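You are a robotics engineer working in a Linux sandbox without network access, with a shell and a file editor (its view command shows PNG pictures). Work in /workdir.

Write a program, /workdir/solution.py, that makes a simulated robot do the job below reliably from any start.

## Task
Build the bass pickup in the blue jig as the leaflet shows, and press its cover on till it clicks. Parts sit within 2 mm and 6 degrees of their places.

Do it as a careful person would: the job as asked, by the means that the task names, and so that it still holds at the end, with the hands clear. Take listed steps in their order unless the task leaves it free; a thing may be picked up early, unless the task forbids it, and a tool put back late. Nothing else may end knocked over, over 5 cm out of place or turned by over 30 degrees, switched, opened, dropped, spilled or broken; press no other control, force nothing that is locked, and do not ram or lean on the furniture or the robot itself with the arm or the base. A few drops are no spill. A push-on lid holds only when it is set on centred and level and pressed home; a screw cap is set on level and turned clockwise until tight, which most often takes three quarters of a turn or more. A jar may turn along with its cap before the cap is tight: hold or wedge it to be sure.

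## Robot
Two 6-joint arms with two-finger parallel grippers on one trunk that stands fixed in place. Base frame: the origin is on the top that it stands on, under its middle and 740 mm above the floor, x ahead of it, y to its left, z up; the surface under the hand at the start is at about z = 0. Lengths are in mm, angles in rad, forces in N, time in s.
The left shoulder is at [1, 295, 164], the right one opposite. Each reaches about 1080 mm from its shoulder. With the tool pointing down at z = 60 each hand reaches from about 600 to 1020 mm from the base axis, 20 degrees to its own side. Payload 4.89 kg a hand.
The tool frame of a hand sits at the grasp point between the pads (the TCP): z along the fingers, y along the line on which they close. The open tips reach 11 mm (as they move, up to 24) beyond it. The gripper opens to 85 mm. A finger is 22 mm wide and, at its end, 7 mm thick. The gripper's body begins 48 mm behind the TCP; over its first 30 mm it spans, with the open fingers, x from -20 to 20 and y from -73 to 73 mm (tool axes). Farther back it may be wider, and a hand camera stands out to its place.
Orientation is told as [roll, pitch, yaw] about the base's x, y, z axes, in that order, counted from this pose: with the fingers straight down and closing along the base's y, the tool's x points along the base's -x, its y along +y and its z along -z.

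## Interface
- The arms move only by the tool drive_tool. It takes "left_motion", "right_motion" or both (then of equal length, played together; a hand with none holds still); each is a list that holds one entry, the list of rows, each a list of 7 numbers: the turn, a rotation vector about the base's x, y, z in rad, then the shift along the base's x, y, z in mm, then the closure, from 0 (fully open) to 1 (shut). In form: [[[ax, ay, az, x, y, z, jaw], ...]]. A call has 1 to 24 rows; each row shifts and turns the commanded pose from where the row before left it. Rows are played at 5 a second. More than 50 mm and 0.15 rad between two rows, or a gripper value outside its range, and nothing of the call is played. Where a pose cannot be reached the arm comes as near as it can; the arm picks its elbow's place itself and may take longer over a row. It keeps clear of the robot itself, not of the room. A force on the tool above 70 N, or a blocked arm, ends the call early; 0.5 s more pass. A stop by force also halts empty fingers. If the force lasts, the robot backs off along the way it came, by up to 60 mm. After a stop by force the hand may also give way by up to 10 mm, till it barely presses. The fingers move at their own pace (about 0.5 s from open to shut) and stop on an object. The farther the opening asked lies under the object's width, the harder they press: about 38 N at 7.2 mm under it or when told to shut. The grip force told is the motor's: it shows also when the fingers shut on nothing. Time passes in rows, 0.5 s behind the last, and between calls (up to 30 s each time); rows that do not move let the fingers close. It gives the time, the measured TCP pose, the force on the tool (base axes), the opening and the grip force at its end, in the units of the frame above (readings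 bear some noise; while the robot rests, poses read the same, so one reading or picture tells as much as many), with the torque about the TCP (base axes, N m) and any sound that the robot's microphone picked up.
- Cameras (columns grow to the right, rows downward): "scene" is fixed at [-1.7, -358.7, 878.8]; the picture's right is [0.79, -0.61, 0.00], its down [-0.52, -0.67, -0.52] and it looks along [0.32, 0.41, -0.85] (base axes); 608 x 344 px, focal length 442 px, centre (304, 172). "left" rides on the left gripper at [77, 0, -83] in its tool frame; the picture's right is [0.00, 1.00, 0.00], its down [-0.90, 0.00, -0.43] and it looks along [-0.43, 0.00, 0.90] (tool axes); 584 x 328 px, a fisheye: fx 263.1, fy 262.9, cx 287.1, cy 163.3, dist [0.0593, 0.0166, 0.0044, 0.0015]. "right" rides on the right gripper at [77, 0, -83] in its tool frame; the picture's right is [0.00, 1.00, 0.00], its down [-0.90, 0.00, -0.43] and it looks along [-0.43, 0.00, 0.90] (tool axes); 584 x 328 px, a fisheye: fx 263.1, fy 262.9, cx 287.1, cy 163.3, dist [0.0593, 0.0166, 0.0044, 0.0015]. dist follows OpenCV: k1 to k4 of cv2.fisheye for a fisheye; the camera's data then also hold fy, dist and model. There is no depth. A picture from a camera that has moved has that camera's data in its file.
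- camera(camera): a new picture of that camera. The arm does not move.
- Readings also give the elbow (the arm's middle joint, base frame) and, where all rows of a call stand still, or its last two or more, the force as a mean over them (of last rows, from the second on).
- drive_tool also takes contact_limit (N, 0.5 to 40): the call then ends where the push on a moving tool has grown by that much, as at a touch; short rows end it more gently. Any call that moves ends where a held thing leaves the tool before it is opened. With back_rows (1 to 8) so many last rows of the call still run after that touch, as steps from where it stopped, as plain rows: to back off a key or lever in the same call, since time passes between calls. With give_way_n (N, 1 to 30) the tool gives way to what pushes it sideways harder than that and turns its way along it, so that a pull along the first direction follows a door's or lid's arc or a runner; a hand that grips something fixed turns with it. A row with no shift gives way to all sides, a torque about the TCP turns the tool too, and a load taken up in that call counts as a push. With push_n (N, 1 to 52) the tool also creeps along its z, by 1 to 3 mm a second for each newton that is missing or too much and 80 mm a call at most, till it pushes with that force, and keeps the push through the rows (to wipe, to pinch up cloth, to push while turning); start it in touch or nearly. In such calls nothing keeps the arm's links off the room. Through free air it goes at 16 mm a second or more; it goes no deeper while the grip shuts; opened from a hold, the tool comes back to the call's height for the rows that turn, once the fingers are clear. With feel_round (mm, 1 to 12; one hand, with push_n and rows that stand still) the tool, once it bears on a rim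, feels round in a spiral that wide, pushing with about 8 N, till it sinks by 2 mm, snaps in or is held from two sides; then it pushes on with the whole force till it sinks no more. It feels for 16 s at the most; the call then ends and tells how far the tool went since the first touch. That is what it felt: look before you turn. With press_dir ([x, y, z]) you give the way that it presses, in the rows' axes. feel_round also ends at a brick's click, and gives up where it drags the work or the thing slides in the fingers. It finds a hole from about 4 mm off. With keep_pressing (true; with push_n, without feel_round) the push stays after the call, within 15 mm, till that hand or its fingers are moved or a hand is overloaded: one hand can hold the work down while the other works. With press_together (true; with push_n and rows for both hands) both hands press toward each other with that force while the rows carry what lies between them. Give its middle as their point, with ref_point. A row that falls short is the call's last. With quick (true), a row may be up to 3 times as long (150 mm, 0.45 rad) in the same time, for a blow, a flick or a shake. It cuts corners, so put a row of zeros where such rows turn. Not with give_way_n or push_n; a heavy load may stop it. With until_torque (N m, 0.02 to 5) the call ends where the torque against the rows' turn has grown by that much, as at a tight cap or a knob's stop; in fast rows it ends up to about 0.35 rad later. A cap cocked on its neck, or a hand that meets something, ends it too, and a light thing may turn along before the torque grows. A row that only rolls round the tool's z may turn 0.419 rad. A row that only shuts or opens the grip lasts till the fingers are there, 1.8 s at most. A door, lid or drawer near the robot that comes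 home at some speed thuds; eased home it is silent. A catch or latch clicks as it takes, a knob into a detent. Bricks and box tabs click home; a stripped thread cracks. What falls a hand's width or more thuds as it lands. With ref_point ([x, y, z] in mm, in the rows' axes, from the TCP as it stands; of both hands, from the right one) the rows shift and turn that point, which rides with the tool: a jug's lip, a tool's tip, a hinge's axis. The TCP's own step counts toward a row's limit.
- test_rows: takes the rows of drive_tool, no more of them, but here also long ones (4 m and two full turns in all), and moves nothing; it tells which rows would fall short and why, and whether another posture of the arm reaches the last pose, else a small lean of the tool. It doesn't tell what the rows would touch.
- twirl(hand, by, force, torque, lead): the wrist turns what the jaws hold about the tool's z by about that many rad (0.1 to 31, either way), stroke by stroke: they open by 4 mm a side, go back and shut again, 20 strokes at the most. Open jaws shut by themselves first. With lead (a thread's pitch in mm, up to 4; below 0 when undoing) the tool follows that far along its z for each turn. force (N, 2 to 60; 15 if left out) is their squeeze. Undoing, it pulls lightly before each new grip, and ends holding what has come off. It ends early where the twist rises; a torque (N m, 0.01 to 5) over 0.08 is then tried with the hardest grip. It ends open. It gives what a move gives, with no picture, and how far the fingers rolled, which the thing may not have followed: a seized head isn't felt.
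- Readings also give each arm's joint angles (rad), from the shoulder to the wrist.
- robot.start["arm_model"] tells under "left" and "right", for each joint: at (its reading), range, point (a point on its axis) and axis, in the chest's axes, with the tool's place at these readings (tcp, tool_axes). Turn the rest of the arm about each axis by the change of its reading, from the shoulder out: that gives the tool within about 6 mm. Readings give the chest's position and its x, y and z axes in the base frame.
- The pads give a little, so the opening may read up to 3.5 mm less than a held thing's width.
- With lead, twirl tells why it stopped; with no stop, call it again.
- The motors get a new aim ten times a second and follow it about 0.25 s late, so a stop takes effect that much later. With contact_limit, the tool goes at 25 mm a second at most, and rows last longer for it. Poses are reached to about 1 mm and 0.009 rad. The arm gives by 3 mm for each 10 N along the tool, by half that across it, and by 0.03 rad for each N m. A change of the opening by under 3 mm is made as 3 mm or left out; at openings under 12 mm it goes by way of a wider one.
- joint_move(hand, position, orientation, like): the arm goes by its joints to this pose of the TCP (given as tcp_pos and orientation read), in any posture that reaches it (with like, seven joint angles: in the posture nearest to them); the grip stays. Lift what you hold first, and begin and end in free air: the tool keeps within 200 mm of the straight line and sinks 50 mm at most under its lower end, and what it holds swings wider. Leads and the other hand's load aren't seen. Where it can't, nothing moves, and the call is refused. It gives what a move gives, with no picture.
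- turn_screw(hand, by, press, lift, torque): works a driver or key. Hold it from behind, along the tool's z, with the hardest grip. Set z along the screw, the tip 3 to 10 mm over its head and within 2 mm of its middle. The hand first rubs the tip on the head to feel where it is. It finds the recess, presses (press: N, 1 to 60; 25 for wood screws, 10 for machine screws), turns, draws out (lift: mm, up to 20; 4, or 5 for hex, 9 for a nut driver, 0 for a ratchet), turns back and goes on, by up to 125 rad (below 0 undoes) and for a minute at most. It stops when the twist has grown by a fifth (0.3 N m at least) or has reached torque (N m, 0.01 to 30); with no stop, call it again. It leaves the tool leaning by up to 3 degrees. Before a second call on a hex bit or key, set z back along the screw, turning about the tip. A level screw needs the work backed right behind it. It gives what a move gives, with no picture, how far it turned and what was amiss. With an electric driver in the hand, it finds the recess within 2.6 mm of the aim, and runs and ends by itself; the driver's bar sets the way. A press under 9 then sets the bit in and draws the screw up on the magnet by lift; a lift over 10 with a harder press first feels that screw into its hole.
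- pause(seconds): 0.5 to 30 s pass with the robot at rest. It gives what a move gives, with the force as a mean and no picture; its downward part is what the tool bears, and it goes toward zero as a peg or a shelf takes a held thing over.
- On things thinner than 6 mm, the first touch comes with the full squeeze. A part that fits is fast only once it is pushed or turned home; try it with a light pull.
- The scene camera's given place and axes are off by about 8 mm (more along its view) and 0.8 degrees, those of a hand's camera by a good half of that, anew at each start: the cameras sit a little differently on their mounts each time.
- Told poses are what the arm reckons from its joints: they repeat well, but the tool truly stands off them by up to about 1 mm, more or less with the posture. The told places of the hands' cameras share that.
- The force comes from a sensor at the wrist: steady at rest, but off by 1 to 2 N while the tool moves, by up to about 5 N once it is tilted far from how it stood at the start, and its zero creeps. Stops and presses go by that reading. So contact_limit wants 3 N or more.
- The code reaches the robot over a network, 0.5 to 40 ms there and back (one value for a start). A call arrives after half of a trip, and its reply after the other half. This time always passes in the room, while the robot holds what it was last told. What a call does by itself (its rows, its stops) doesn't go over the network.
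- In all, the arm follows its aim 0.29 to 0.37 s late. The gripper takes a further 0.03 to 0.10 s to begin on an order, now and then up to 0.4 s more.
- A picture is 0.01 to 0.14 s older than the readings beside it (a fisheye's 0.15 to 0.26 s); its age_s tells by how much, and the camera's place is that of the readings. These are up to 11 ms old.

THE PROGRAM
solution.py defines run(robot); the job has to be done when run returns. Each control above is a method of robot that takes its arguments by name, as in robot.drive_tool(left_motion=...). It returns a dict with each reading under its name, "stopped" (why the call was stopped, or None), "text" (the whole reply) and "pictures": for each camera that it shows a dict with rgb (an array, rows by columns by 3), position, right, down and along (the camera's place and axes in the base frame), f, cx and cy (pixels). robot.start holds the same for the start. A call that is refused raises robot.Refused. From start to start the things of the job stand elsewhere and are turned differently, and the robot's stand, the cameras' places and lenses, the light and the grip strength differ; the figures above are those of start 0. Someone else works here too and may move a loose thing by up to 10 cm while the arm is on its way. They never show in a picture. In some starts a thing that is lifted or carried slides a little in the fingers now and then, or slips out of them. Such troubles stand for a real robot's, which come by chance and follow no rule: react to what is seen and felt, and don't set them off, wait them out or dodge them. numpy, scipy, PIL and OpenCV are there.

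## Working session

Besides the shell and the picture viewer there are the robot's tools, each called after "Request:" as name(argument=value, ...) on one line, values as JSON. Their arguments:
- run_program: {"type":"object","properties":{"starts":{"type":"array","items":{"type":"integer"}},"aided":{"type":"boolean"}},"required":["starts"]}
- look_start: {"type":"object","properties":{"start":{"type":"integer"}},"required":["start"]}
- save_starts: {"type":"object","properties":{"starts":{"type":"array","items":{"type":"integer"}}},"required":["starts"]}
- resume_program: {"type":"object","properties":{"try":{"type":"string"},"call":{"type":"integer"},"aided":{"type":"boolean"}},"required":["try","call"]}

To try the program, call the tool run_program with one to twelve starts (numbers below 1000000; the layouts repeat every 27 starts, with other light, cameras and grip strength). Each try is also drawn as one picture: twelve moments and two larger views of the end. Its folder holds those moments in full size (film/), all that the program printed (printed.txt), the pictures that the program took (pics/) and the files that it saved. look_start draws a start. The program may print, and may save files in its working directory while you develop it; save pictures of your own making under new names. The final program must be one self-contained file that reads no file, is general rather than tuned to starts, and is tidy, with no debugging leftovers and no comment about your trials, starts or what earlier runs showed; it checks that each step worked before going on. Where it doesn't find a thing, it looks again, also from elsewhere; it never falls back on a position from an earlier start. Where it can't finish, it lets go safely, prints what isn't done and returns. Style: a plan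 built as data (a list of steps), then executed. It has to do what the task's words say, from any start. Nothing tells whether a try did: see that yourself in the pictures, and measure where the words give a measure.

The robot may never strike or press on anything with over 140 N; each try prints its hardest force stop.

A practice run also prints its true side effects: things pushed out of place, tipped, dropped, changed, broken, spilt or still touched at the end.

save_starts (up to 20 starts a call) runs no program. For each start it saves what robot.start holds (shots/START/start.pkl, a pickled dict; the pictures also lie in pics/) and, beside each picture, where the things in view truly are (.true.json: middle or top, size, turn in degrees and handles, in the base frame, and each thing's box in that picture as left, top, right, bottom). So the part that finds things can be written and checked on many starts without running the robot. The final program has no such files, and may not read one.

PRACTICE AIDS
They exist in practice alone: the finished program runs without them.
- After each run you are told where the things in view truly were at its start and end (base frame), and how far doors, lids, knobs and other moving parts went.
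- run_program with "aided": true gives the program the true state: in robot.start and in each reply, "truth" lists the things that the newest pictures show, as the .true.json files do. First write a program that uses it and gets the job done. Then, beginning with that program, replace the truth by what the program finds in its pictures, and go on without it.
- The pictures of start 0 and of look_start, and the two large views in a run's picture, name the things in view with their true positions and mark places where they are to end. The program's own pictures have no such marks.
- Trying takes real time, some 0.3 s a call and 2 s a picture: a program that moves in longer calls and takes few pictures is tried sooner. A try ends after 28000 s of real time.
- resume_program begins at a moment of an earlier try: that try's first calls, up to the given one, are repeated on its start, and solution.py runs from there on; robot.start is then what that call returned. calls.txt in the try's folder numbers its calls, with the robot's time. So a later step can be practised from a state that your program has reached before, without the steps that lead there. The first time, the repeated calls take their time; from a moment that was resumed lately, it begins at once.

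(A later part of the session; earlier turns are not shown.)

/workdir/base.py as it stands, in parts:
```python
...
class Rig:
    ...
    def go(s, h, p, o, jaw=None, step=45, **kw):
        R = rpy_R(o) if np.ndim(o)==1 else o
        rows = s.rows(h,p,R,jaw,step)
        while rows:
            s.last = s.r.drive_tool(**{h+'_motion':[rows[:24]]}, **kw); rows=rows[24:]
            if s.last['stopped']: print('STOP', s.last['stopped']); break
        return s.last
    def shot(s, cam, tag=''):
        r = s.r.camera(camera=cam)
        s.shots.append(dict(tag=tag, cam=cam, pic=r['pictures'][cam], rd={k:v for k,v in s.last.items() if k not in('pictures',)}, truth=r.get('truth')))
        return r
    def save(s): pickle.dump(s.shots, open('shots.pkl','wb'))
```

View /workdir/v/a.png

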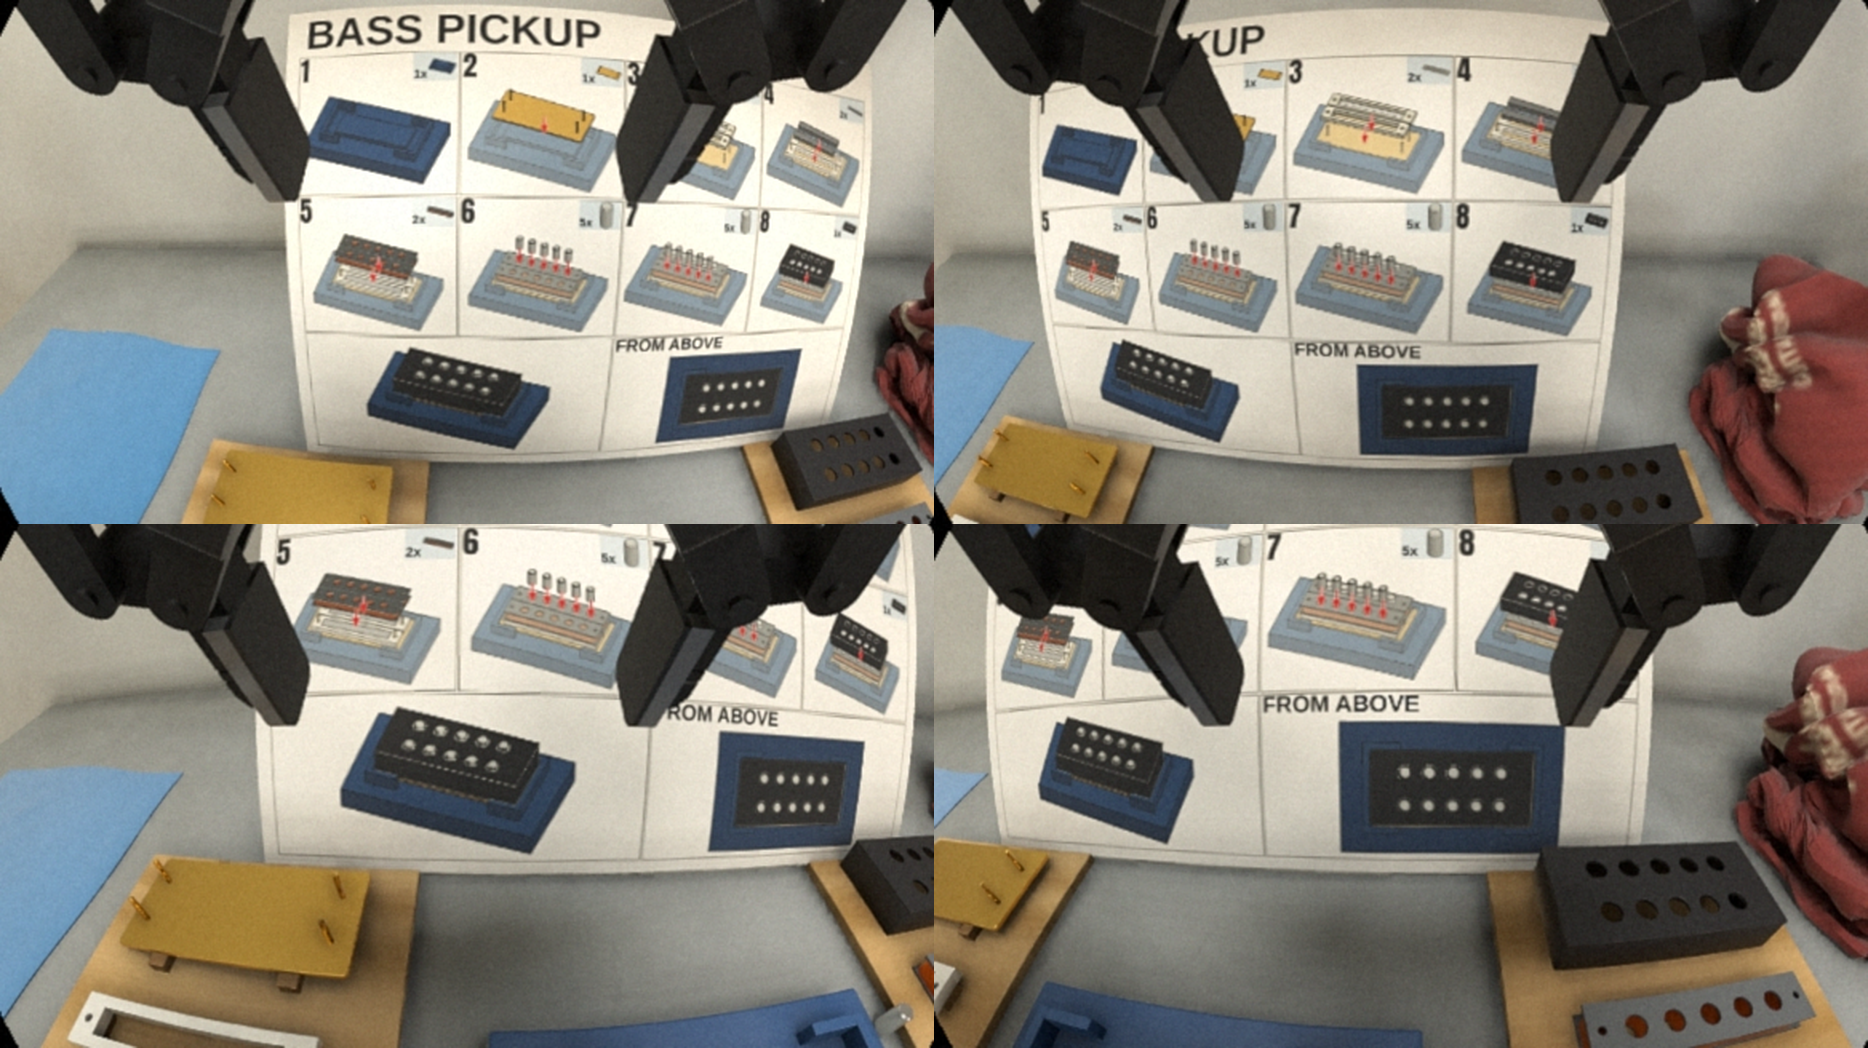

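View /workdir/v/b.png

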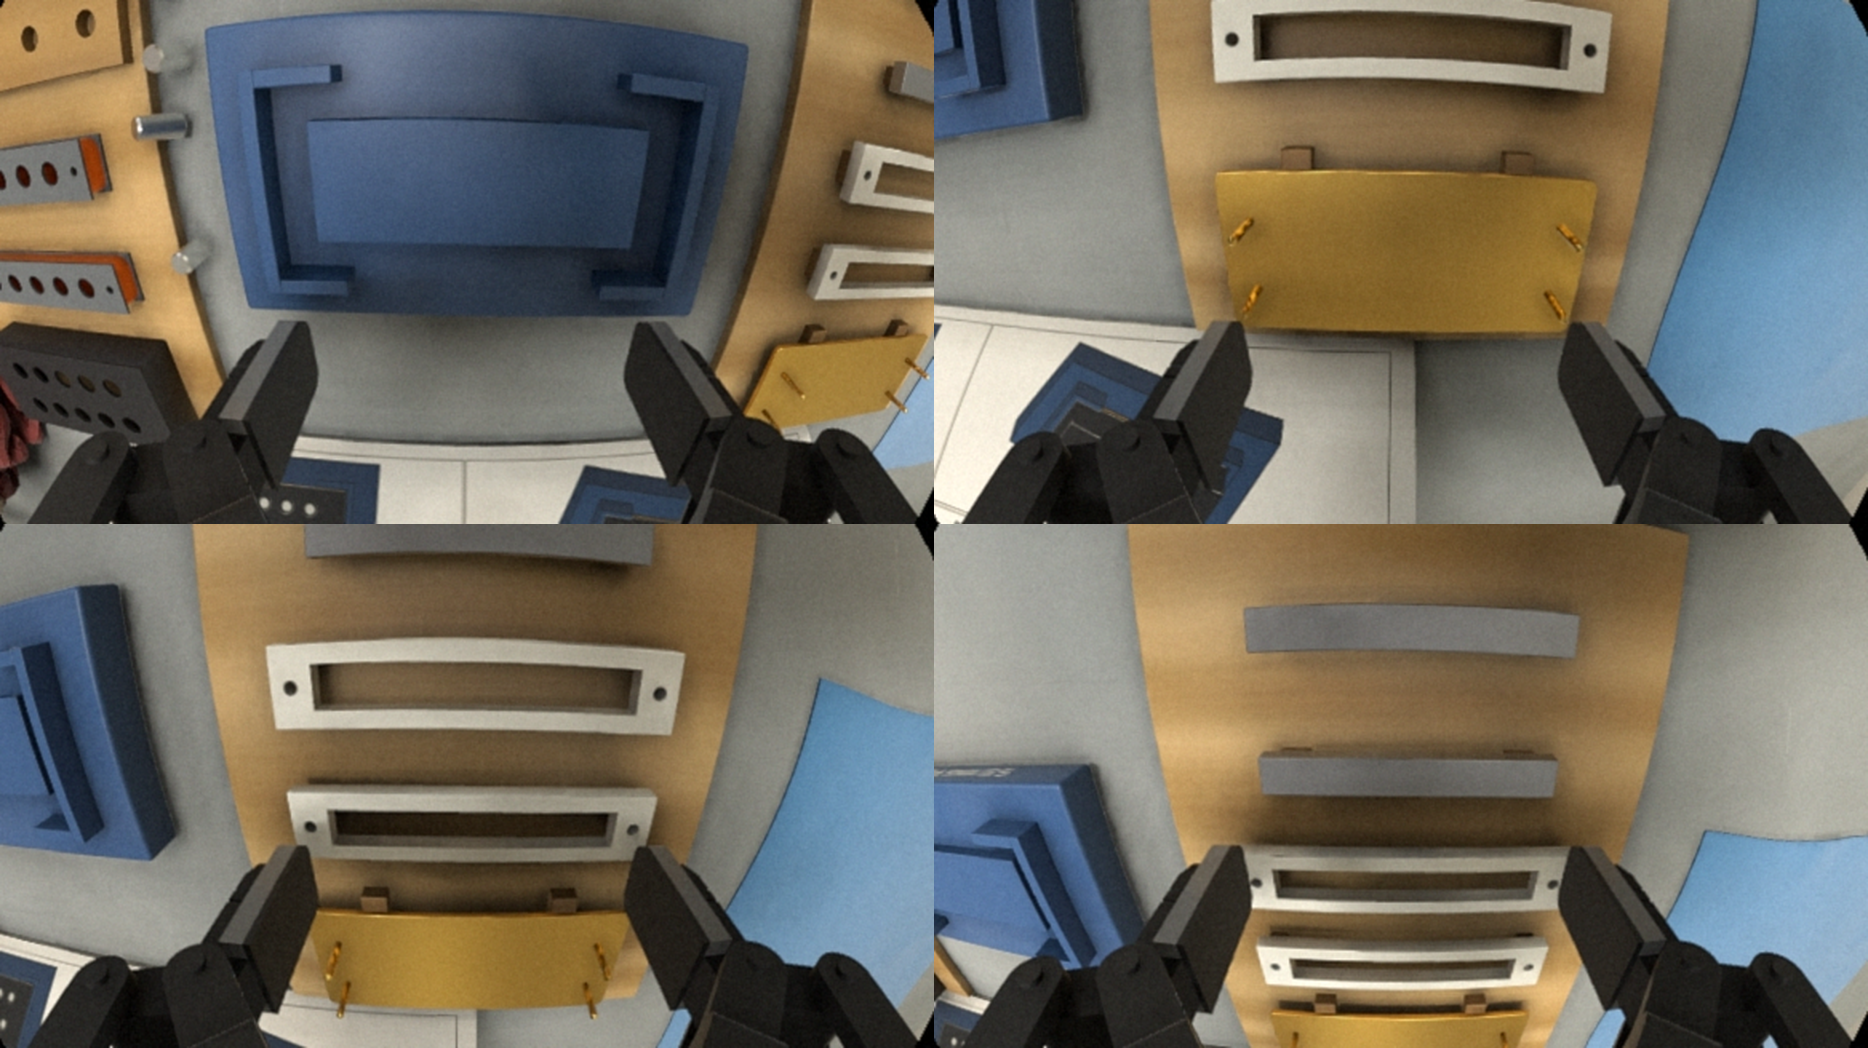

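View /workdir/v/c.png

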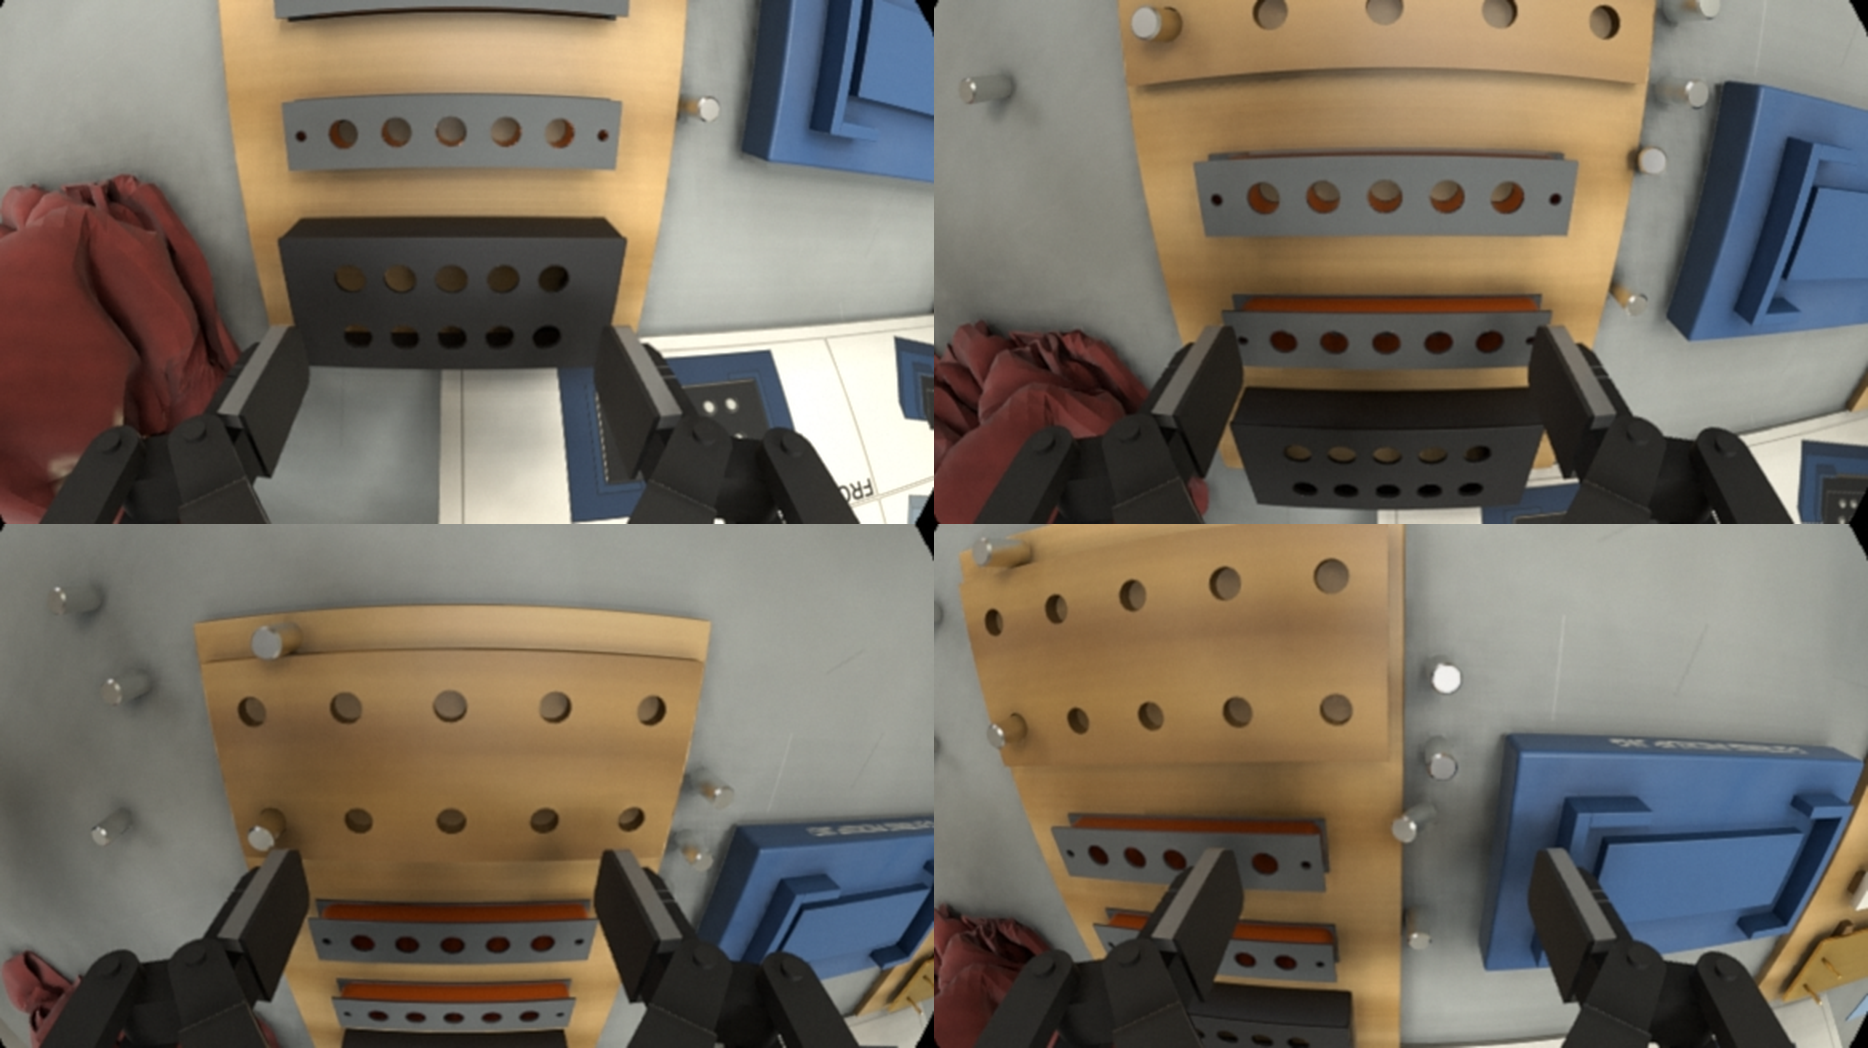

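```bash
cd /workdir; cat base.py > solution.py; cat >> solution.py <<'E'
def show(g,h,tag):
    r=g.last; print(tag, r['time'], r[h+'_tcp_pos'], r[h+'_orientation'], 'F',r[h+'_contact_force'],'T',r[h+'_torque'],'w',r[h+'_width'],r[h+'_finger_force'], r['stopped'], [l for l in r['text'].split('\n') if not l.startswith(('left_','right_','chest','time')) and 'allow a turn' not in l])
def run(robot):
    g=Rig(robot); h='left'
    def raw(rows,**kw): g.last=robot.drive_tool(**{h+'_motion':[rows]},**kw)
    g.go(h,[200,120,100],[0,0,0]); show(g,h,'go')
    for i in range(2): g.last=robot.pause(seconds=0.5); show(g,h,'pause')
    for i in range(3): raw([[0,0,0,0,0,0,0]]); show(g,h,'zero')
    for i in range(4): g.go(h,[200,120,100],[0,0,0]); show(g,h,'corr')
    for i in range(6): raw([[0,0,0,0.2,0,0,0]]); show(g,h,'x+.2')
    for i in range(4): raw([[0,0,0,0,-0.5,0,0]]); show(g,h,'y-.5')
    for i in range(4): raw([[0,0,0.003,0,0,0,0]]); show(g,h,'yaw.003')
    for i in range(5): raw([[0,0,0,0,0,-2,0]]*5); show(g,h,'z-10')
    for j in (0.0,0.2,0.4,0.6,0.7,0.8,0.85,0.9,1.0):
        g.go(h,[200,120,32],[0,0,0],jaw=j); raw([[0,0,0,0,0,0,j]]); show(g,h,f'jaw {j}')
        g.shot(h,f'jaw{j}')
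        raw([[0,0,0,0,0,-1.5,j]]*20,contact_limit=4); show(g,h,'  touch')
        g.last=robot.pause(seconds=0.5); show(g,h,'  pause')
        for i in range(2): raw([[0,0,0,0,0,-1,j],[0,0,0,0,0,0,j],[0,0,0,0,0,0,j]]); show(g,h,'  -1')
        g.go(h,[200,120,32],[0,0,0])
    g.save()
E
```

```text
(no output)
```

Request:
run_program(starts=[0])

```text
start 0: the program ran to its end; ended at 116 s after 101 calls; force stops 0; side effects: none; picture: runs/004_start0/film.png
truly, at the start (base frame, mm): blue pickup jig middle [310.0, 135.0, 17.0], turned -90.0 degrees; brass baseplate middle [410.0, 340.0, 25.0], turned -90.0 degrees; white spacer frame middle [297.0, 340.0, 18.0], turned -90.0 degrees; grey magnet bar middle [215.0, 340.0, 18.0], turned -90.0 degrees; copper-wound coil middle [303.0, -70.0, 15.0], turned -90.0 degrees; white spacer frame middle [341.0, 340.0, 18.0], turned -90.0 degrees; grey magnet bar middle [257.0, 340.0, 18.0], turned -90.0 degrees; copper-wound coil middle [355.0, -70.0, 15.0], turned -90.0 degrees; steel pole piece middle [239.0, 27.0, 10.0], turned 98.0 degrees; steel pole piece middle [267.0, 27.0, 10.0], turned 48.0 degrees; steel pole piece middle [63.0, -203.0, 10.0], turned -16.0 degrees; steel pole piece middle [187.0, -120.0, 18.0], turned -76.0 degrees; steel pole piece middle [258.0, -219.0, 10.0], turned 32.0 degrees; steel pole piece middle [291.0, 19.0, 10.0], turned 91.0 degrees; steel pole piece middle [343.0, 22.0, 10.0], turned -42.0 degrees; steel pole piece middle [164.0, -204.0, 10.0], turned 15.0 degrees
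truly, at the end (base frame, mm): blue pickup jig middle [310.0, 135.0, 17.0], turned -90.0 degrees; brass baseplate middle [410.0, 340.0, 25.0], turned -90.0 degrees; white spacer frame middle [297.0, 340.0, 18.0], turned -90.0 degrees; grey magnet bar middle [215.0, 340.0, 18.0], turned -90.0 degrees; copper-wound coil middle [303.0, -70.0, 15.0], turned -90.0 degrees; white spacer frame middle [341.0, 340.0, 18.0], turned -90.0 degrees; grey magnet bar middle [257.0, 340.0, 18.0], turned -90.0 degrees; copper-wound coil middle [355.0, -70.0, 15.0], turned -90.0 degrees; steel pole piece middle [239.0, 27.0, 10.0], turned 98.0 degrees; steel pole piece middle [267.0, 27.0, 10.0], turned 48.0 degrees; steel pole piece middle [63.0, -203.0, 10.0], turned -16.0 degrees; steel pole piece middle [187.0, -120.0, 18.0], turned -76.0 degrees; steel pole piece middle [258.0, -219.0, 10.0], turned 32.0 degrees; steel pole piece middle [291.0, 19.0, 10.0], turned 91.0 degrees; steel pole piece middle [343.0, 22.0, 10.0], turned -42.0 degrees; steel pole piece middle [164.0, -204.0, 10.0], turned 15.0 degrees
, 0.0, 0.0] F [-0.8, 0.0, 0.8] T [0.04, -0.1, 0.03] w 12.3 0.1 stopped in row 7 (left hand): the force on the tool changed by as much as was asked; the commanded pose now lies on the row's line, as far along as the tool got ["stopped in row 7 (left hand): the force on the tool changed by as much as was asked; the commanded pose now lies on the row's line, as far along as the tool got"]
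  pause 95.1 [200.3, 119.3, 24.4] [-0.002, 0.0, 0.0] F [-0.5, -0.1, 0.6] T [0.04, -0.08, 0.03] w 12.3 0.3 None []
  -1 96.4 [200.3, 119.3, 24.4] [-0.002, 0.0, 0.0] F [-1.2, 0.2, 3.0] T [0.07, -0.09, 0.04] w 12.3 0.2 None []
  -1 97.8 [200.3, 119.2, 24.4] [0.0, -0.002, 0.0] F [-1.8, 0.9, 6.4] T [0.09, -0.07, 0.04] w 12.3 0.7 None []
jaw 0.9 100.5 [200.5, 119.7, 31.2] [0.003, 0.007, 0.0] F [-0.3, -0.1, -0.2] T [0.01, -0.04, 0.0] w 8.7 0.0 None []
  touch 102.5 [201.0, 119.6, 24.3] [0.003, 0.007, 0.0] F [-0.2, 0.0, 0.5] T [0.0, -0.06, 0.01] w 8.7 0.1 stopped in row 7 (left hand): the force on the tool changed by as much as was asked; the commanded pose now lies on the row's line, as far along as the tool got ["stopped in row 7 (left hand): the force on the tool changed by as much as was asked; the commanded pose now lies on the row's line, as far along as the tool got"]
  pause 103.6 [200.2, 120.2, 24.6] [0.002, 0.007, 0.0] F [0.1, 0.0, 0.2] T [0.0, -0.01, 0.01] w 8.7 0.0 None []
  -1 104.9 [200.2, 120.1, 24.5] [0.003, 0.005, 0.0] F [-1.0, 0.6, 3.0] T [0.0, -0.07, 0.01] w 8.7 0.0 None []
  -1 106.2 [200.1, 120.1, 24.5] [0.003, 0.005, 0.0] F [-1.8, 1.4, 6.3] T [0.03, -0.09, 0.0] w 8.7 0.2 None []
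jaw 1.0 109.7 [200.1, 120.3, 32.1] [-0.002, -0.002, 0.0] F [-0.5, 0.0, -0.3] T [-0.01, -0.06, -0.02] w 0.0 30.6 None []
  touch 111.8 [200.8, 119.6, 24.1] [-0.002, -0.002, 0.0] F [0.0, 0.2, 0.6] T [-0.05, -0.04, 0.0] w 0.0 30.0 stopped in row 8 (left hand): the force on the tool changed by as much as was asked; the commanded pose now lies on the row's line, as far along as the tool got ["stopped in row 8 (left hand): the force on the tool changed by as much as was asked; the commanded pose now lies on the row's line, as far along as the tool got"]
  pause 112.8 [200.8, 119.6, 24.1] [-0.002, -0.002, 0.0] F [-0.2, 0.2, 0.2] T [-0.01, -0.05, 0.0] w 0.0 30.2 None []
  -1 114.2 [200.8, 119.6, 24.1] [-0.002, -0.002, 0.0] F [-0.9, 0.9, 3.1] T [-0.02, -0.04, 0.0] w 0.0 30.5 None []
  -1 115.5 [200.8, 119.6, 24.0] [-0.002, -0.002, 0.0] F [-1.6, 1.4, 6.5] T [0.02, -0.03, 0.02] w 0.0 30.7 None []
```

```bash
cd /workdir; cat $(ls -d runs/* | tail -1)/printed.txt | cut -c1-260
```

```text
go 2.1 [198.9, 120.4, 99.9] [0.003, 0.003, 0.003] F [-0.1, 0.1, -0.2] T [0.01, -0.01, 0.0] w 85.1 0.1 None []
pause 3.1 [198.9, 120.4, 100.0] [0.002, 0.003, 0.003] F [-0.2, 0.1, 0.1] T [0.01, -0.03, 0.0] w 85.1 0.0 None []
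pause 4.2 [198.9, 120.4, 100.0] [0.002, 0.003, 0.003] F [0.1, 0.0, 0.0] T [0.02, 0.0, 0.0] w 85.1 0.1 None []
zero 5.1 [198.9, 120.4, 100.0] [0.002, 0.003, 0.003] F [0.3, 0.0, 0.2] T [0.02, 0.02, 0.0] w 85.1 0.1 None []
zero 6.0 [198.9, 120.4, 100.0] [0.002, 0.003, 0.003] F [-0.1, 0.2, 0.1] T [0.0, -0.01, 0.0] w 85.1 0.0 None []
zero 6.9 [198.9, 120.4, 100.0] [0.002, 0.003, 0.003] F [0.2, -0.1, 0.2] T [0.03, 0.02, 0.0] w 85.1 0.0 None []
corr 7.9 [200.5, 119.4, 99.8] [-0.004, -0.002, -0.006] F [-0.1, -0.1, -0.2] T [0.04, 0.01, 0.01] w 85.1 0.0 None []
corr 8.8 [200.1, 120.6, 99.8] [-0.002, 0.0, 0.007] F [0.0, -0.2, 0.2] T [0.03, 0.0, 0.01] w 85.1 0.1 None []
corr 9.7 [199.3, 119.5, 99.8] [0.005, -0.005, -0.004] F [0.2, 0.2, -0.5] T [-0.01, 0.03, 0.0] w 85.1 0.1 None []
corr 10.6 [201.0, 120.0, 100.7] [0.003, 0.007, -0.004] F [-0.1, 0.1, -0.3] T [-0.02, -0.03, 0.01] w 85.1 0.1 None []
x+.2 11.6 [200.8, 120.1, 100.4] [0.003, 0.007, -0.004] F [0.0, -0.2, -0.3] T [0.03, 0.0, 0.02] w 85.1 0.0 None []
x+.2 12.5 [200.8, 120.1, 100.4] [0.003, 0.007, -0.004] F [0.1, -0.1, -0.3] T [0.02, 0.01, 0.01] w 85.1 0.1 None []
x+.2 13.4 [200.8, 120.1, 100.4] [0.003, 0.007, -0.004] F [-0.1, -0.1, -0.5] T [0.02, -0.01, 0.01] w 85.1 0.0 None []
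x+.2 14.3 [200.8, 120.1, 100.4] [0.003, 0.007, -0.004] F [-0.3, 0.0, -0.5] T [0.0, -0.04, 0.01] w 85.1 0.1 None []
x+.2 15.2 [201.7, 120.0, 100.1] [0.003, 0.007, -0.004] F [-0.1, 0.0, 0.0] T [-0.01, -0.03, 0.0] w 85.1 0.1 None []
x+.2 16.2 [201.5, 120.0, 100.1] [0.003, 0.007, -0.004] F [-0.2, 0.1, -0.3] T [-0.02, -0.04, 0.0] w 85.1 0.1 None []
y-.5 17.1 [201.5, 120.0, 100.1] [0.003, 0.007, -0.004] F [-0.2, -0.2, -0.1] T [0.02, -0.04, 0.0] w 85.1 0.1 None []
y-.5 18.0 [201.6, 119.0, 100.4] [0.003, 0.007, -0.004] F [-0.1, -0.1, -0.1] T [0.02, -0.01, 0.0] w 85.1 0.0 None []
y-.5 18.9 [201.8, 119.2, 100.4] [0.003, 0.007, -0.004] F [-0.2, 0.1, -0.1] T [0.0, -0.03, 0.0] w 85.1 0.1 None []
y-.5 19.9 [202.1, 118.2, 100.5] [0.003, 0.007, -0.004] F [0.0, 0.3, -0.2] T [-0.02, 0.01, 0.0] w 85.1 0.0 None []
yaw.003 20.8 [202.0, 118.3, 100.4] [0.003, 0.007, 0.007] F [-0.1, 0.2, -0.5] T [-0.01, 0.01, -0.01] w 85.1 0.1 None []
yaw.003 21.7 [202.0, 118.3, 100.4] [0.004, 0.007, 0.005] F [-0.1, 0.2, -0.6] T [0.0, -0.01, -0.01] w 85.1 0.1 None []
yaw.003 22.6 [202.0, 118.3, 100.4] [0.004, 0.007, 0.005] F [0.0, 0.3, -0.2] T [-0.02, 0.01, 0.0] w 85.1 0.0 None []
yaw.003 23.6 [202.0, 118.3, 100.4] [0.004, 0.007, 0.014] F [-0.4, 0.4, -0.1] T [-0.04, -0.05, -0.01] w 85.1 0.2 None []
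z-10 25.3 [201.9, 118.2, 90.7] [0.004, 0.007, 0.014] F [-0.2, -0.2, 0.5] T [0.04, -0.02, 0.02] w 85.1 0.0 None []
z-10 27.0 [202.1, 118.1, 80.1] [0.004, 0.007, 0.014] F [-0.2, -0.3, 0.5] T [0.05, -0.03, 0.02] w 85.1 0.0 None []
z-10 28.7 [202.1, 118.2, 70.4] [0.004, 0.007, 0.014] F [-0.3, 0.1, 0.1] T [-0.02, -0.05, 0.01] w 85.1 0.1 None []
z-10 30.4 [202.2, 118.4, 59.8] [0.004, 0.007, 0.014] F [-0.4, 0.1, 0.3] T [-0.01, -0.06, 0.02] w 85.1 0.0 None []
z-10 32.2 [201.9, 118.1, 50.3] [0.004, 0.007, 0.014] F [-0.1, 0.1, 0.3] T [-0.02, -0.01, 0.01] w 85.1 0.1 None []
jaw 0.0 34.0 [199.6, 120.0, 32.0] [-0.004, -0.002, -0.004] F [-0.2, 0.0, 0.3] T [0.01, -0.03, 0.01] w 85.1 0.0 None []
  touch 37.8 [199.8, 120.0, 11.0] [-0.002, -0.002, -0.004] F [0.4, -0.6, 1.1] T [0.08, 0.02, 0.0] w 85.1 0.3 stopped in row 16 (left hand): the force on the tool changed by as much as was asked; the commanded pose now lies on the row's line, as far along as th
  pause 38.9 [199.8, 120.0, 11.0] [-0.002, -0.002, -0.004] F [0.2, -0.5, 1.0] T [0.08, 0.0, 0.0] w 85.1 0.5 None []
  -1 40.2 [199.8, 119.9, 10.9] [0.0, -0.002, -0.003] F [-0.5, -0.2, 3.2] T [0.17, -0.02, 0.03] w 85.1 0.1 None []
  -1 41.5 [199.8, 120.0, 10.7] [0.003, -0.002, -0.003] F [-1.3, 0.4, 6.7] T [0.26, -0.03, 0.03] w 85.7 0.2 None []
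jaw 0.2 45.0 [200.0, 120.1, 31.6] [-0.002, -0.005, 0.004] F [0.2, 0.3, -0.4] T [-0.03, 0.02, 0.0] w 68.4 0.1 None []
  touch 48.0 [199.9, 120.0, 16.7] [0.0, -0.005, 0.004] F [0.0, -0.3, 1.2] T [0.04, -0.02, 0.03] w 68.4 0.1 stopped in row 13 (left hand): the force on the tool changed by as much as was asked; the commanded pose now lies on the row's line, as far along as the 
  pause 49.1 [199.9, 120.0, 16.8] [-0.002, -0.005, 0.004] F [-0.2, -0.3, 1.2] T [0.05, -0.03, 0.04] w 68.4 0.1 None []
  -1 50.4 [199.9, 119.9, 16.6] [0.001, -0.005, 0.003] F [-0.7, -0.4, 3.3] T [0.14, 0.0, 0.05] w 68.4 0.7 None []
  -1 51.7 [199.9, 119.8, 16.5] [0.003, -0.005, 0.003] F [-1.6, 0.0, 6.5] T [0.24, 0.0, 0.07] w 68.8 1.8 None []
jaw 0.4 55.2 [200.0, 119.8, 32.5] [0.003, 0.004, 0.0] F [-0.3, 0.2, -0.3] T [-0.02, -0.04, 0.0] w 51.1 0.1 None []
  touch 57.7 [200.2, 119.6, 20.9] [0.003, 0.002, 0.0] F [-0.1, 0.1, 0.8] T [-0.01, -0.05, 0.02] w 51.1 0.1 stopped in row 10 (left hand): the force on the tool changed by as much as was asked; the commanded pose now lies on the row's line, as far along as the 
  pause 58.8 [200.2, 119.6, 20.9] [0.003, 0.002, 0.0] F [-0.1, 0.3, 0.5] T [-0.03, -0.04, 0.01] w 51.1 0.0 None []
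  -1 60.1 [200.1, 119.5, 20.9] [0.003, 0.002, 0.0] F [-0.8, 0.7, 3.9] T [-0.03, -0.05, 0.0] w 51.1 0.3 None []
  -1 61.4 [200.1, 119.5, 20.8] [0.004, 0.0, 0.0] F [-1.7, 1.0, 6.7] T [0.03, -0.08, 0.02] w 51.7 0.5 None []
jaw 0.6 64.9 [200.4, 119.8, 32.5] [-0.003, 0.001, 0.0] F [0.0, 0.0, -0.5] T [0.02, -0.01, 0.0] w 34.4 0.0 None []
  touch 67.1 [200.2, 119.7, 23.4] [-0.003, 0.0, 0.0] F [-0.4, 0.1, 1.1] T [0.02, -0.08, 0.01] w 34.4 0.1 stopped in row 8 (left hand): the force on the tool changed by as much as was asked; the commanded pose now lies on the row's line, as far along as the too
  pause 68.1 [200.2, 119.7, 23.4] [-0.003, 0.0, 0.0] F [-0.4, 0.1, 0.7] T [0.04, -0.07, 0.0] w 34.4 0.3 None []
  -1 69.4 [200.2, 119.6, 23.3] [-0.002, 0.0, 0.002] F [-1.2, 0.3, 3.2] T [0.07, -0.1, 0.02] w 34.4 0.3 None []
  -1 70.8 [200.2, 119.5, 23.2] [0.0, 0.0, 0.002] F [-1.9, 0.8, 6.3] T [0.14, -0.09, 0.03] w 34.4 0.7 None []
jaw 0.7 74.2 [200.6, 119.5, 32.3] [-0.004, 0.0, 0.0] F [0.0, 0.3, -0.2] T [-0.03, 0.0, -0.01] w 25.3 0.1 None []
  touch 76.3 [200.8, 119.7, 24.2] [-0.004, 0.0, 0.0] F [-0.2, -0.2, 0.8] T [0.05, -0.02, 0.01] w 25.3 0.1 stopped in row 8 (left hand): the force on the tool changed by as much as was asked; the commanded pose now lies on the row's line, as far along as the to
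  pause 77.4 [200.8, 119.7, 24.2] [-0.004, 0.0, 0.0] F [0.0, 0.0, 0.5] T [0.04, -0.01, 0.01] w 25.3 0.0 None []
  -1 78.7 [200.8, 119.6, 24.1] [-0.004, 0.0, 0.002] F [-0.8, 0.0, 3.1] T [0.1, -0.02, 0.03] w 25.6 0.4 None []
  -1 80.0 [200.8, 119.5, 24.1] [-0.002, 0.0, 0.002] F [-1.4, 0.8, 6.2] T [0.12, 0.0, 0.03] w 25.6 0.8 None []
jaw 0.8 83.5 [199.7, 119.7, 31.9] [0.007, 0.003, 0.002] F [0.1, 0.4, -0.3] T [-0.05, 0.02, -0.02] w 17.3 0.1 None []
  touch 85.6 [200.2, 119.8, 24.4] [0.007, 0.003, 0.002] F [0.3, 0.0, 0.4] T [0.01, 0.0, 0.01] w 17.3 0.1 stopped in row 8 (left hand): the force on the tool changed by as much as was asked; the commanded pose now lies on the row's line, as far along as the too
  pause 86.6 [200.1, 119.8, 24.4] [0.007, 0.003, 0.002] F [0.3, -0.1, 0.2] T [0.01, 0.02, 0.01] w 17.3 0.0 None []
  -1 87.9 [200.1, 119.8, 24.3] [0.005, 0.002, 0.002] F [-0.7, 0.6, 3.1] T [-0.02, -0.02, 0.0] w 17.3 0.1 None []
  -1 89.2 [200.1, 119.8, 24.3] [0.005, 0.002, 0.002] F [-1.3, 1.5, 5.9] T [-0.01, 0.0, 0.01] w 17.3 0.1 None []
jaw 0.85 92.0 [200.2, 119.5, 31.6] [-0.002, 0.0, 0.0] F [-0.2, -0.1, -0.3] T [0.02, -0.05, 0.0] w 12.3 0.1 None []
  touch 94.1 [200.3, 119.3, 24.4] [-0.002, 0.0, 0.0] F [-0.8, 0.0, 0.8] T [0.04, -0.1, 0.03] w 12.3 0.1 stopped in row 7 (left hand): the force on the tool changed by as much as was asked; the commanded pose now lies on the row's line, as far along as the tool
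  pause 95.1 [200.3, 119.3, 24.4] [-0.002, 0.0, 0.0] F [-0.5, -0.1, 0.6] T [0.04, -0.08, 0.03] w 12.3 0.3 None []
  -1 96.4 [200.3, 119.3, 24.4] [-0.002, 0.0, 0.0] F [-1.2, 0.2, 3.0] T [0.07, -0.09, 0.04] w 12.3 0.2 None []
  -1 97.8 [200.3, 119.2, 24.4] [0.0, -0.002, 0.0] F [-1.8, 0.9, 6.4] T [0.09, -0.07, 0.04] w 12.3 0.7 None []
jaw 0.9 100.5 [200.5, 119.7, 31.2] [0.003, 0.007, 0.0] F [-0.3, -0.1, -0.2] T [0.01, -0.04, 0.0] w 8.7 0.0 None []
  touch 102.5 [201.0, 119.6, 24.3] [0.003, 0.007, 0.0] F [-0.2, 0.0, 0.5] T [0.0, -0.06, 0.01] w 8.7 0.1 stopped in row 7 (left hand): the force on the tool changed by as much as was asked; the commanded pose now lies on the row's line, as far along as the too
  pause 103.6 [200.2, 120.2, 24.6] [0.002, 0.007, 0.0] F [0.1, 0.0, 0.2] T [0.0, -0.01, 0.01] w 8.7 0.0 None []
  -1 104.9 [200.2, 120.1, 24.5] [0.003, 0.005, 0.0] F [-1.0, 0.6, 3.0] T [0.0, -0.07, 0.01] w 8.7 0.0 None []
  -1 106.2 [200.1, 120.1, 24.5] [0.003, 0.005, 0.0] F [-1.8, 1.4, 6.3] T [0.03, -0.09, 0.0] w 8.7 0.2 None []
jaw 1.0 109.7 [200.1, 120.3, 32.1] [-0.002, -0.002, 0.0] F [-0.5, 0.0, -0.3] T [-0.01, -0.06, -0.02] w 0.0 30.6 None []
  touch 111.8 [200.8, 119.6, 24.1] [-0.002, -0.002, 0.0] F [0.0, 0.2, 0.6] T [-0.05, -0.04, 0.0] w 0.0 30.0 stopped in row 8 (left hand): the force on the tool changed by as much as was asked; the commanded pose now lies on the row's line, as far along as the 
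  pause 112.8 [200.8, 119.6, 24.1] [-0.002, -0.002, 0.0] F [-0.2, 0.2, 0.2] T [-0.01, -0.05, 0.0] w 0.0 30.2 None []
  -1 114.2 [200.8, 119.6, 24.1] [-0.002, -0.002, 0.0] F [-0.9, 0.9, 3.1] T [-0.02, -0.04, 0.0] w 0.0 30.5 None []
  -1 115.5 [200.8, 119.6, 24.0] [-0.002, -0.002, 0.0] F [-1.6, 1.4, 6.5] T [0.02, -0.03, 0.02] w 0.0 30.7 None []
```

```bash
cd /workdir; cat > base.py <<'E'
import numpy as np, pickle, time
from scipy.spatial.transform import Rotation as Rot
DOWN = np.diag([-1.0, 1.0, -1.0])
CAM_AT=np.array([77.0,0,-83])
def rpy_R(o): return Rot.from_euler('xyz', o).as_matrix() @ DOWN
class Rig:
    def __init__(s, robot):
        s.r = robot; s.last = robot.start; s.jaw = {'left':0.0,'right':0.0}; s.shots=[]
        s.cmd={h:s.pose(h) for h in ('left','right')}
    def pose(s, h): return np.array(s.last[h+'_tcp_pos'],float), rpy_R(s.last[h+'_orientation'])
    def rows(s, h, p, R, jaw=None, step=45, astep=0.14):
        p0,R0 = s.cmd[h]
        d = np.array(p,float)-p0; w = Rot.from_matrix(R@R0.T).as_rotvec()
        if np.linalg.norm(w)<1e-6: w=w*0
        n = max(1,int(np.ceil(max(np.linalg.norm(d)/step, np.linalg.norm(w)/astep))))
        if jaw is not None: s.jaw[h]=jaw
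        return [list(map(float,[*(w/n),*(d/n),s.jaw[h]])) for _ in range(n)]
    def go(s, h, p, o, jaw=None, step=45, **kw):
        R = rpy_R(o) if np.ndim(o)==1 else o
        rows = s.rows(h,p,R,jaw,step)
        s.cmd[h]=(np.array(p,float),R)
        while rows:
            s.last = s.r.drive_tool(**{h+'_motion':[rows[:24]]}, **kw); rows=rows[24:]
            if s.last['stopped'] or 'out of reach' in s.last['text']:
                print('STOP', p, s.last['stopped'], [l for l in s.last['text'].split('\n') if 'reach' in l]); s.cmd[h]=s.pose(h); break
        return s.last
    def view(s,h,target,dist,yaw,pitch=0.0,ahead=0.2,tag=''):
        R=rpy_R([0,pitch,yaw]); ray=np.array([-np.sin(ahead),0,np.cos(ahead)])
        p=np.array(target,float)-R@(CAM_AT+ray*dist)
        s.go(h,p,R); s.last=s.r.pause(seconds=0.5); s.shot(h,tag)
    def shot(s, cam, tag=''):
        r = s.r.camera(camera=cam)
        s.shots.append(dict(tag=tag, cam=cam, pic=r['pictures'][cam], rd={k:v for k,v in s.last.items() if k not in('pictures',)}, truth=r.get('truth')))
        return r
    def save(s): pickle.dump(s.shots, open('shots.pkl','wb'))
E
cat base.py > solution.py; cat >> solution.py <<'E'
def run(robot):
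    g=Rig(robot); H=np.pi/2
    g.go('right',[350,-450,300],[0,0,0])
    h='left'
    for yaw in (0,H,0.8,0,-H,-2.6):
        g.view(h,[310,135,30],170 if yaw>-2 else 200,yaw,0,0.25,'jig')
    g.go(h,[280,135,150],[0,0,-1.0])
    g.view(h,[310,135,30],170,0,-0.4,0.25,'jig')
    g.view(h,[310,135,30],170,0,0.3,0.25,'jig')
    g.view(h,[310,135,30],135,0,0,0.2,'jig')
    g.view(h,[310,135,30],135,H,0,0.2,'jig')
    g.go(h,[380,300,150],[0,0,0])
    for yaw,pt,d in ((0,0,125),(0,-0.4,150),(-H,0,125),(-H,-0.4,150),(H,0,125)):
        g.view(h,[410,340,20],d,yaw,pt,0.2,'plate')
    for yaw,pt,d in ((0,0,120),(0,-0.4,150),(-H,0,120),(-H,-0.4,150),(H,0,120)):
        g.view(h,[320,340,20],d,yaw,pt,0.15,'spacer')
    g.go(h,[400,400,300],[0,0,0])
    h='right'
    g.go(h,[330,-70,200],[0,0,0])
    for yaw in (0,H,0,-H):
        g.view(h,[310,135,30],170,yaw,0,0.25,'jig')
    g.view(h,[310,135,30],170,0,-0.4,0.25,'jig')
    for yaw,pt,d in ((0,0,120),(0,-0.4,150),(-H,0,130),(-H,-0.4,150),(H,0,130)):
        g.view(h,[330,-70,20],d,yaw,pt,0.1,'coil')
    for yaw,pt,d in ((0,0,125),(0,-0.4,160),(-H,0,130),(-H,-0.4,160)):
        g.view(h,[412,-70,30],d,yaw,pt,0.2,'cover')
    for yaw,pt,d in ((0,0,130),(0,-0.4,160),(-H,0,130),(H,0,130),(H,-0.4,160)):
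        g.view(h,[240,-110,20],d,yaw,pt,0.2,'rack')
    for yaw,pt,d in ((0,0,130),(0,-0.5,160),(H,0,130),(H,-0.5,160)):
        g.view(h,[270,22,15],d,yaw,pt,0.2,'poles')
    g.go(h,[330,-70,250],[0,0,0])
    for t in ([330,-250,30],[420,-250,30],[450,-50,30],[450,100,30]):
        g.view(h,t,380,0,0,0.3,'wide')
    g.save()
E
```

```text
(no output)
```

Request:
run_program(starts=[0])

```text
start 0: the program ran to its end; ended at 178 s after 147 calls; force stops 0; side effects: none; picture: runs/005_start0/film.png
truly, at the start (base frame, mm): blue pickup jig middle [310.0, 135.0, 17.0], turned -90.0 degrees; brass baseplate middle [410.0, 340.0, 25.0], turned -90.0 degrees; white spacer frame middle [297.0, 340.0, 18.0], turned -90.0 degrees; grey magnet bar middle [215.0, 340.0, 18.0], turned -90.0 degrees; copper-wound coil middle [303.0, -70.0, 15.0], turned -90.0 degrees; white spacer frame middle [341.0, 340.0, 18.0], turned -90.0 degrees; grey magnet bar middle [257.0, 340.0, 18.0], turned -90.0 degrees; copper-wound coil middle [355.0, -70.0, 15.0], turned -90.0 degrees; steel pole piece middle [239.0, 27.0, 10.0], turned 98.0 degrees; steel pole piece middle [267.0, 27.0, 10.0], turned 48.0 degrees; steel pole piece middle [63.0, -203.0, 10.0], turned -16.0 degrees; steel pole piece middle [187.0, -120.0, 18.0], turned -76.0 degrees; steel pole piece middle [258.0, -219.0, 10.0], turned 32.0 degrees; steel pole piece middle [291.0, 19.0, 10.0], turned 91.0 degrees; steel pole piece middle [343.0, 22.0, 10.0], turned -42.0 degrees; steel pole piece middle [164.0, -204.0, 10.0], turned 15.0 degrees
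truly, at the end (base frame, mm): blue pickup jig middle [310.0, 135.0, 17.0], turned -90.0 degrees; brass baseplate middle [410.0, 340.0, 25.0], turned -90.0 degrees; white spacer frame middle [297.0, 340.0, 18.0], turned -90.0 degrees; grey magnet bar middle [215.0, 340.0, 18.0], turned -90.0 degrees; copper-wound coil middle [303.0, -70.0, 15.0], turned -90.0 degrees; white spacer frame middle [341.0, 340.0, 18.0], turned -90.0 degrees; grey magnet bar middle [257.0, 340.0, 18.0], turned -90.0 degrees; copper-wound coil middle [355.0, -70.0, 15.0], turned -90.0 degrees; steel pole piece middle [239.0, 27.0, 10.0], turned 98.0 degrees; steel pole piece middle [267.0, 27.0, 10.0], turned 48.0 degrees; steel pole piece middle [63.0, -203.0, 10.0], turned -16.0 degrees; steel pole piece middle [187.0, -120.0, 18.0], turned -76.0 degrees; steel pole piece middle [258.0, -219.0, 10.0], turned 32.0 degrees; steel pole piece middle [291.0, 19.0, 10.0], turned 91.0 degrees; steel pole piece middle [343.0, 22.0, 10.0], turned -42.0 degrees; steel pole piece middle [164.0, -204.0, 10.0], turned 15.0 degrees
STOP [344.84033461 340.         101.41582816] None ["left hand out of reach, approached as far as the arm can: row 3 (row 3: the arm would meet the robot's body; short by 10.0 mm and 0.07 rad)"]
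STOP [320.         399.0674241   55.65252935] None ["left hand out of reach, approached as far as the arm can: row 12 (row 12: the arm would meet the robot's body; short by 4.0 mm and 0.14 rad)"]
STOP [414.70232147 100.         310.02786587] stopped in row 4 (right hand): the arm was blocked; the commanded pose is now the measured one []
```

```bash
cd /workdir; cat $(ls -d runs/* | tail -1)/printed.txt | cut -c1-260
```

```text
STOP [344.84033461 340.         101.41582816] None ["left hand out of reach, approached as far as the arm can: row 3 (row 3: the arm would meet the robot's body; short by 10.0 mm and 0.07 rad)"]
STOP [320.         399.0674241   55.65252935] None ["left hand out of reach, approached as far as the arm can: row 12 (row 12: the arm would meet the robot's body; short by 4.0 mm and 0.14 rad)"]
STOP [414.70232147 100.         310.02786587] stopped in row 4 (right hand): the arm was blocked; the commanded pose is now the measured one []
```

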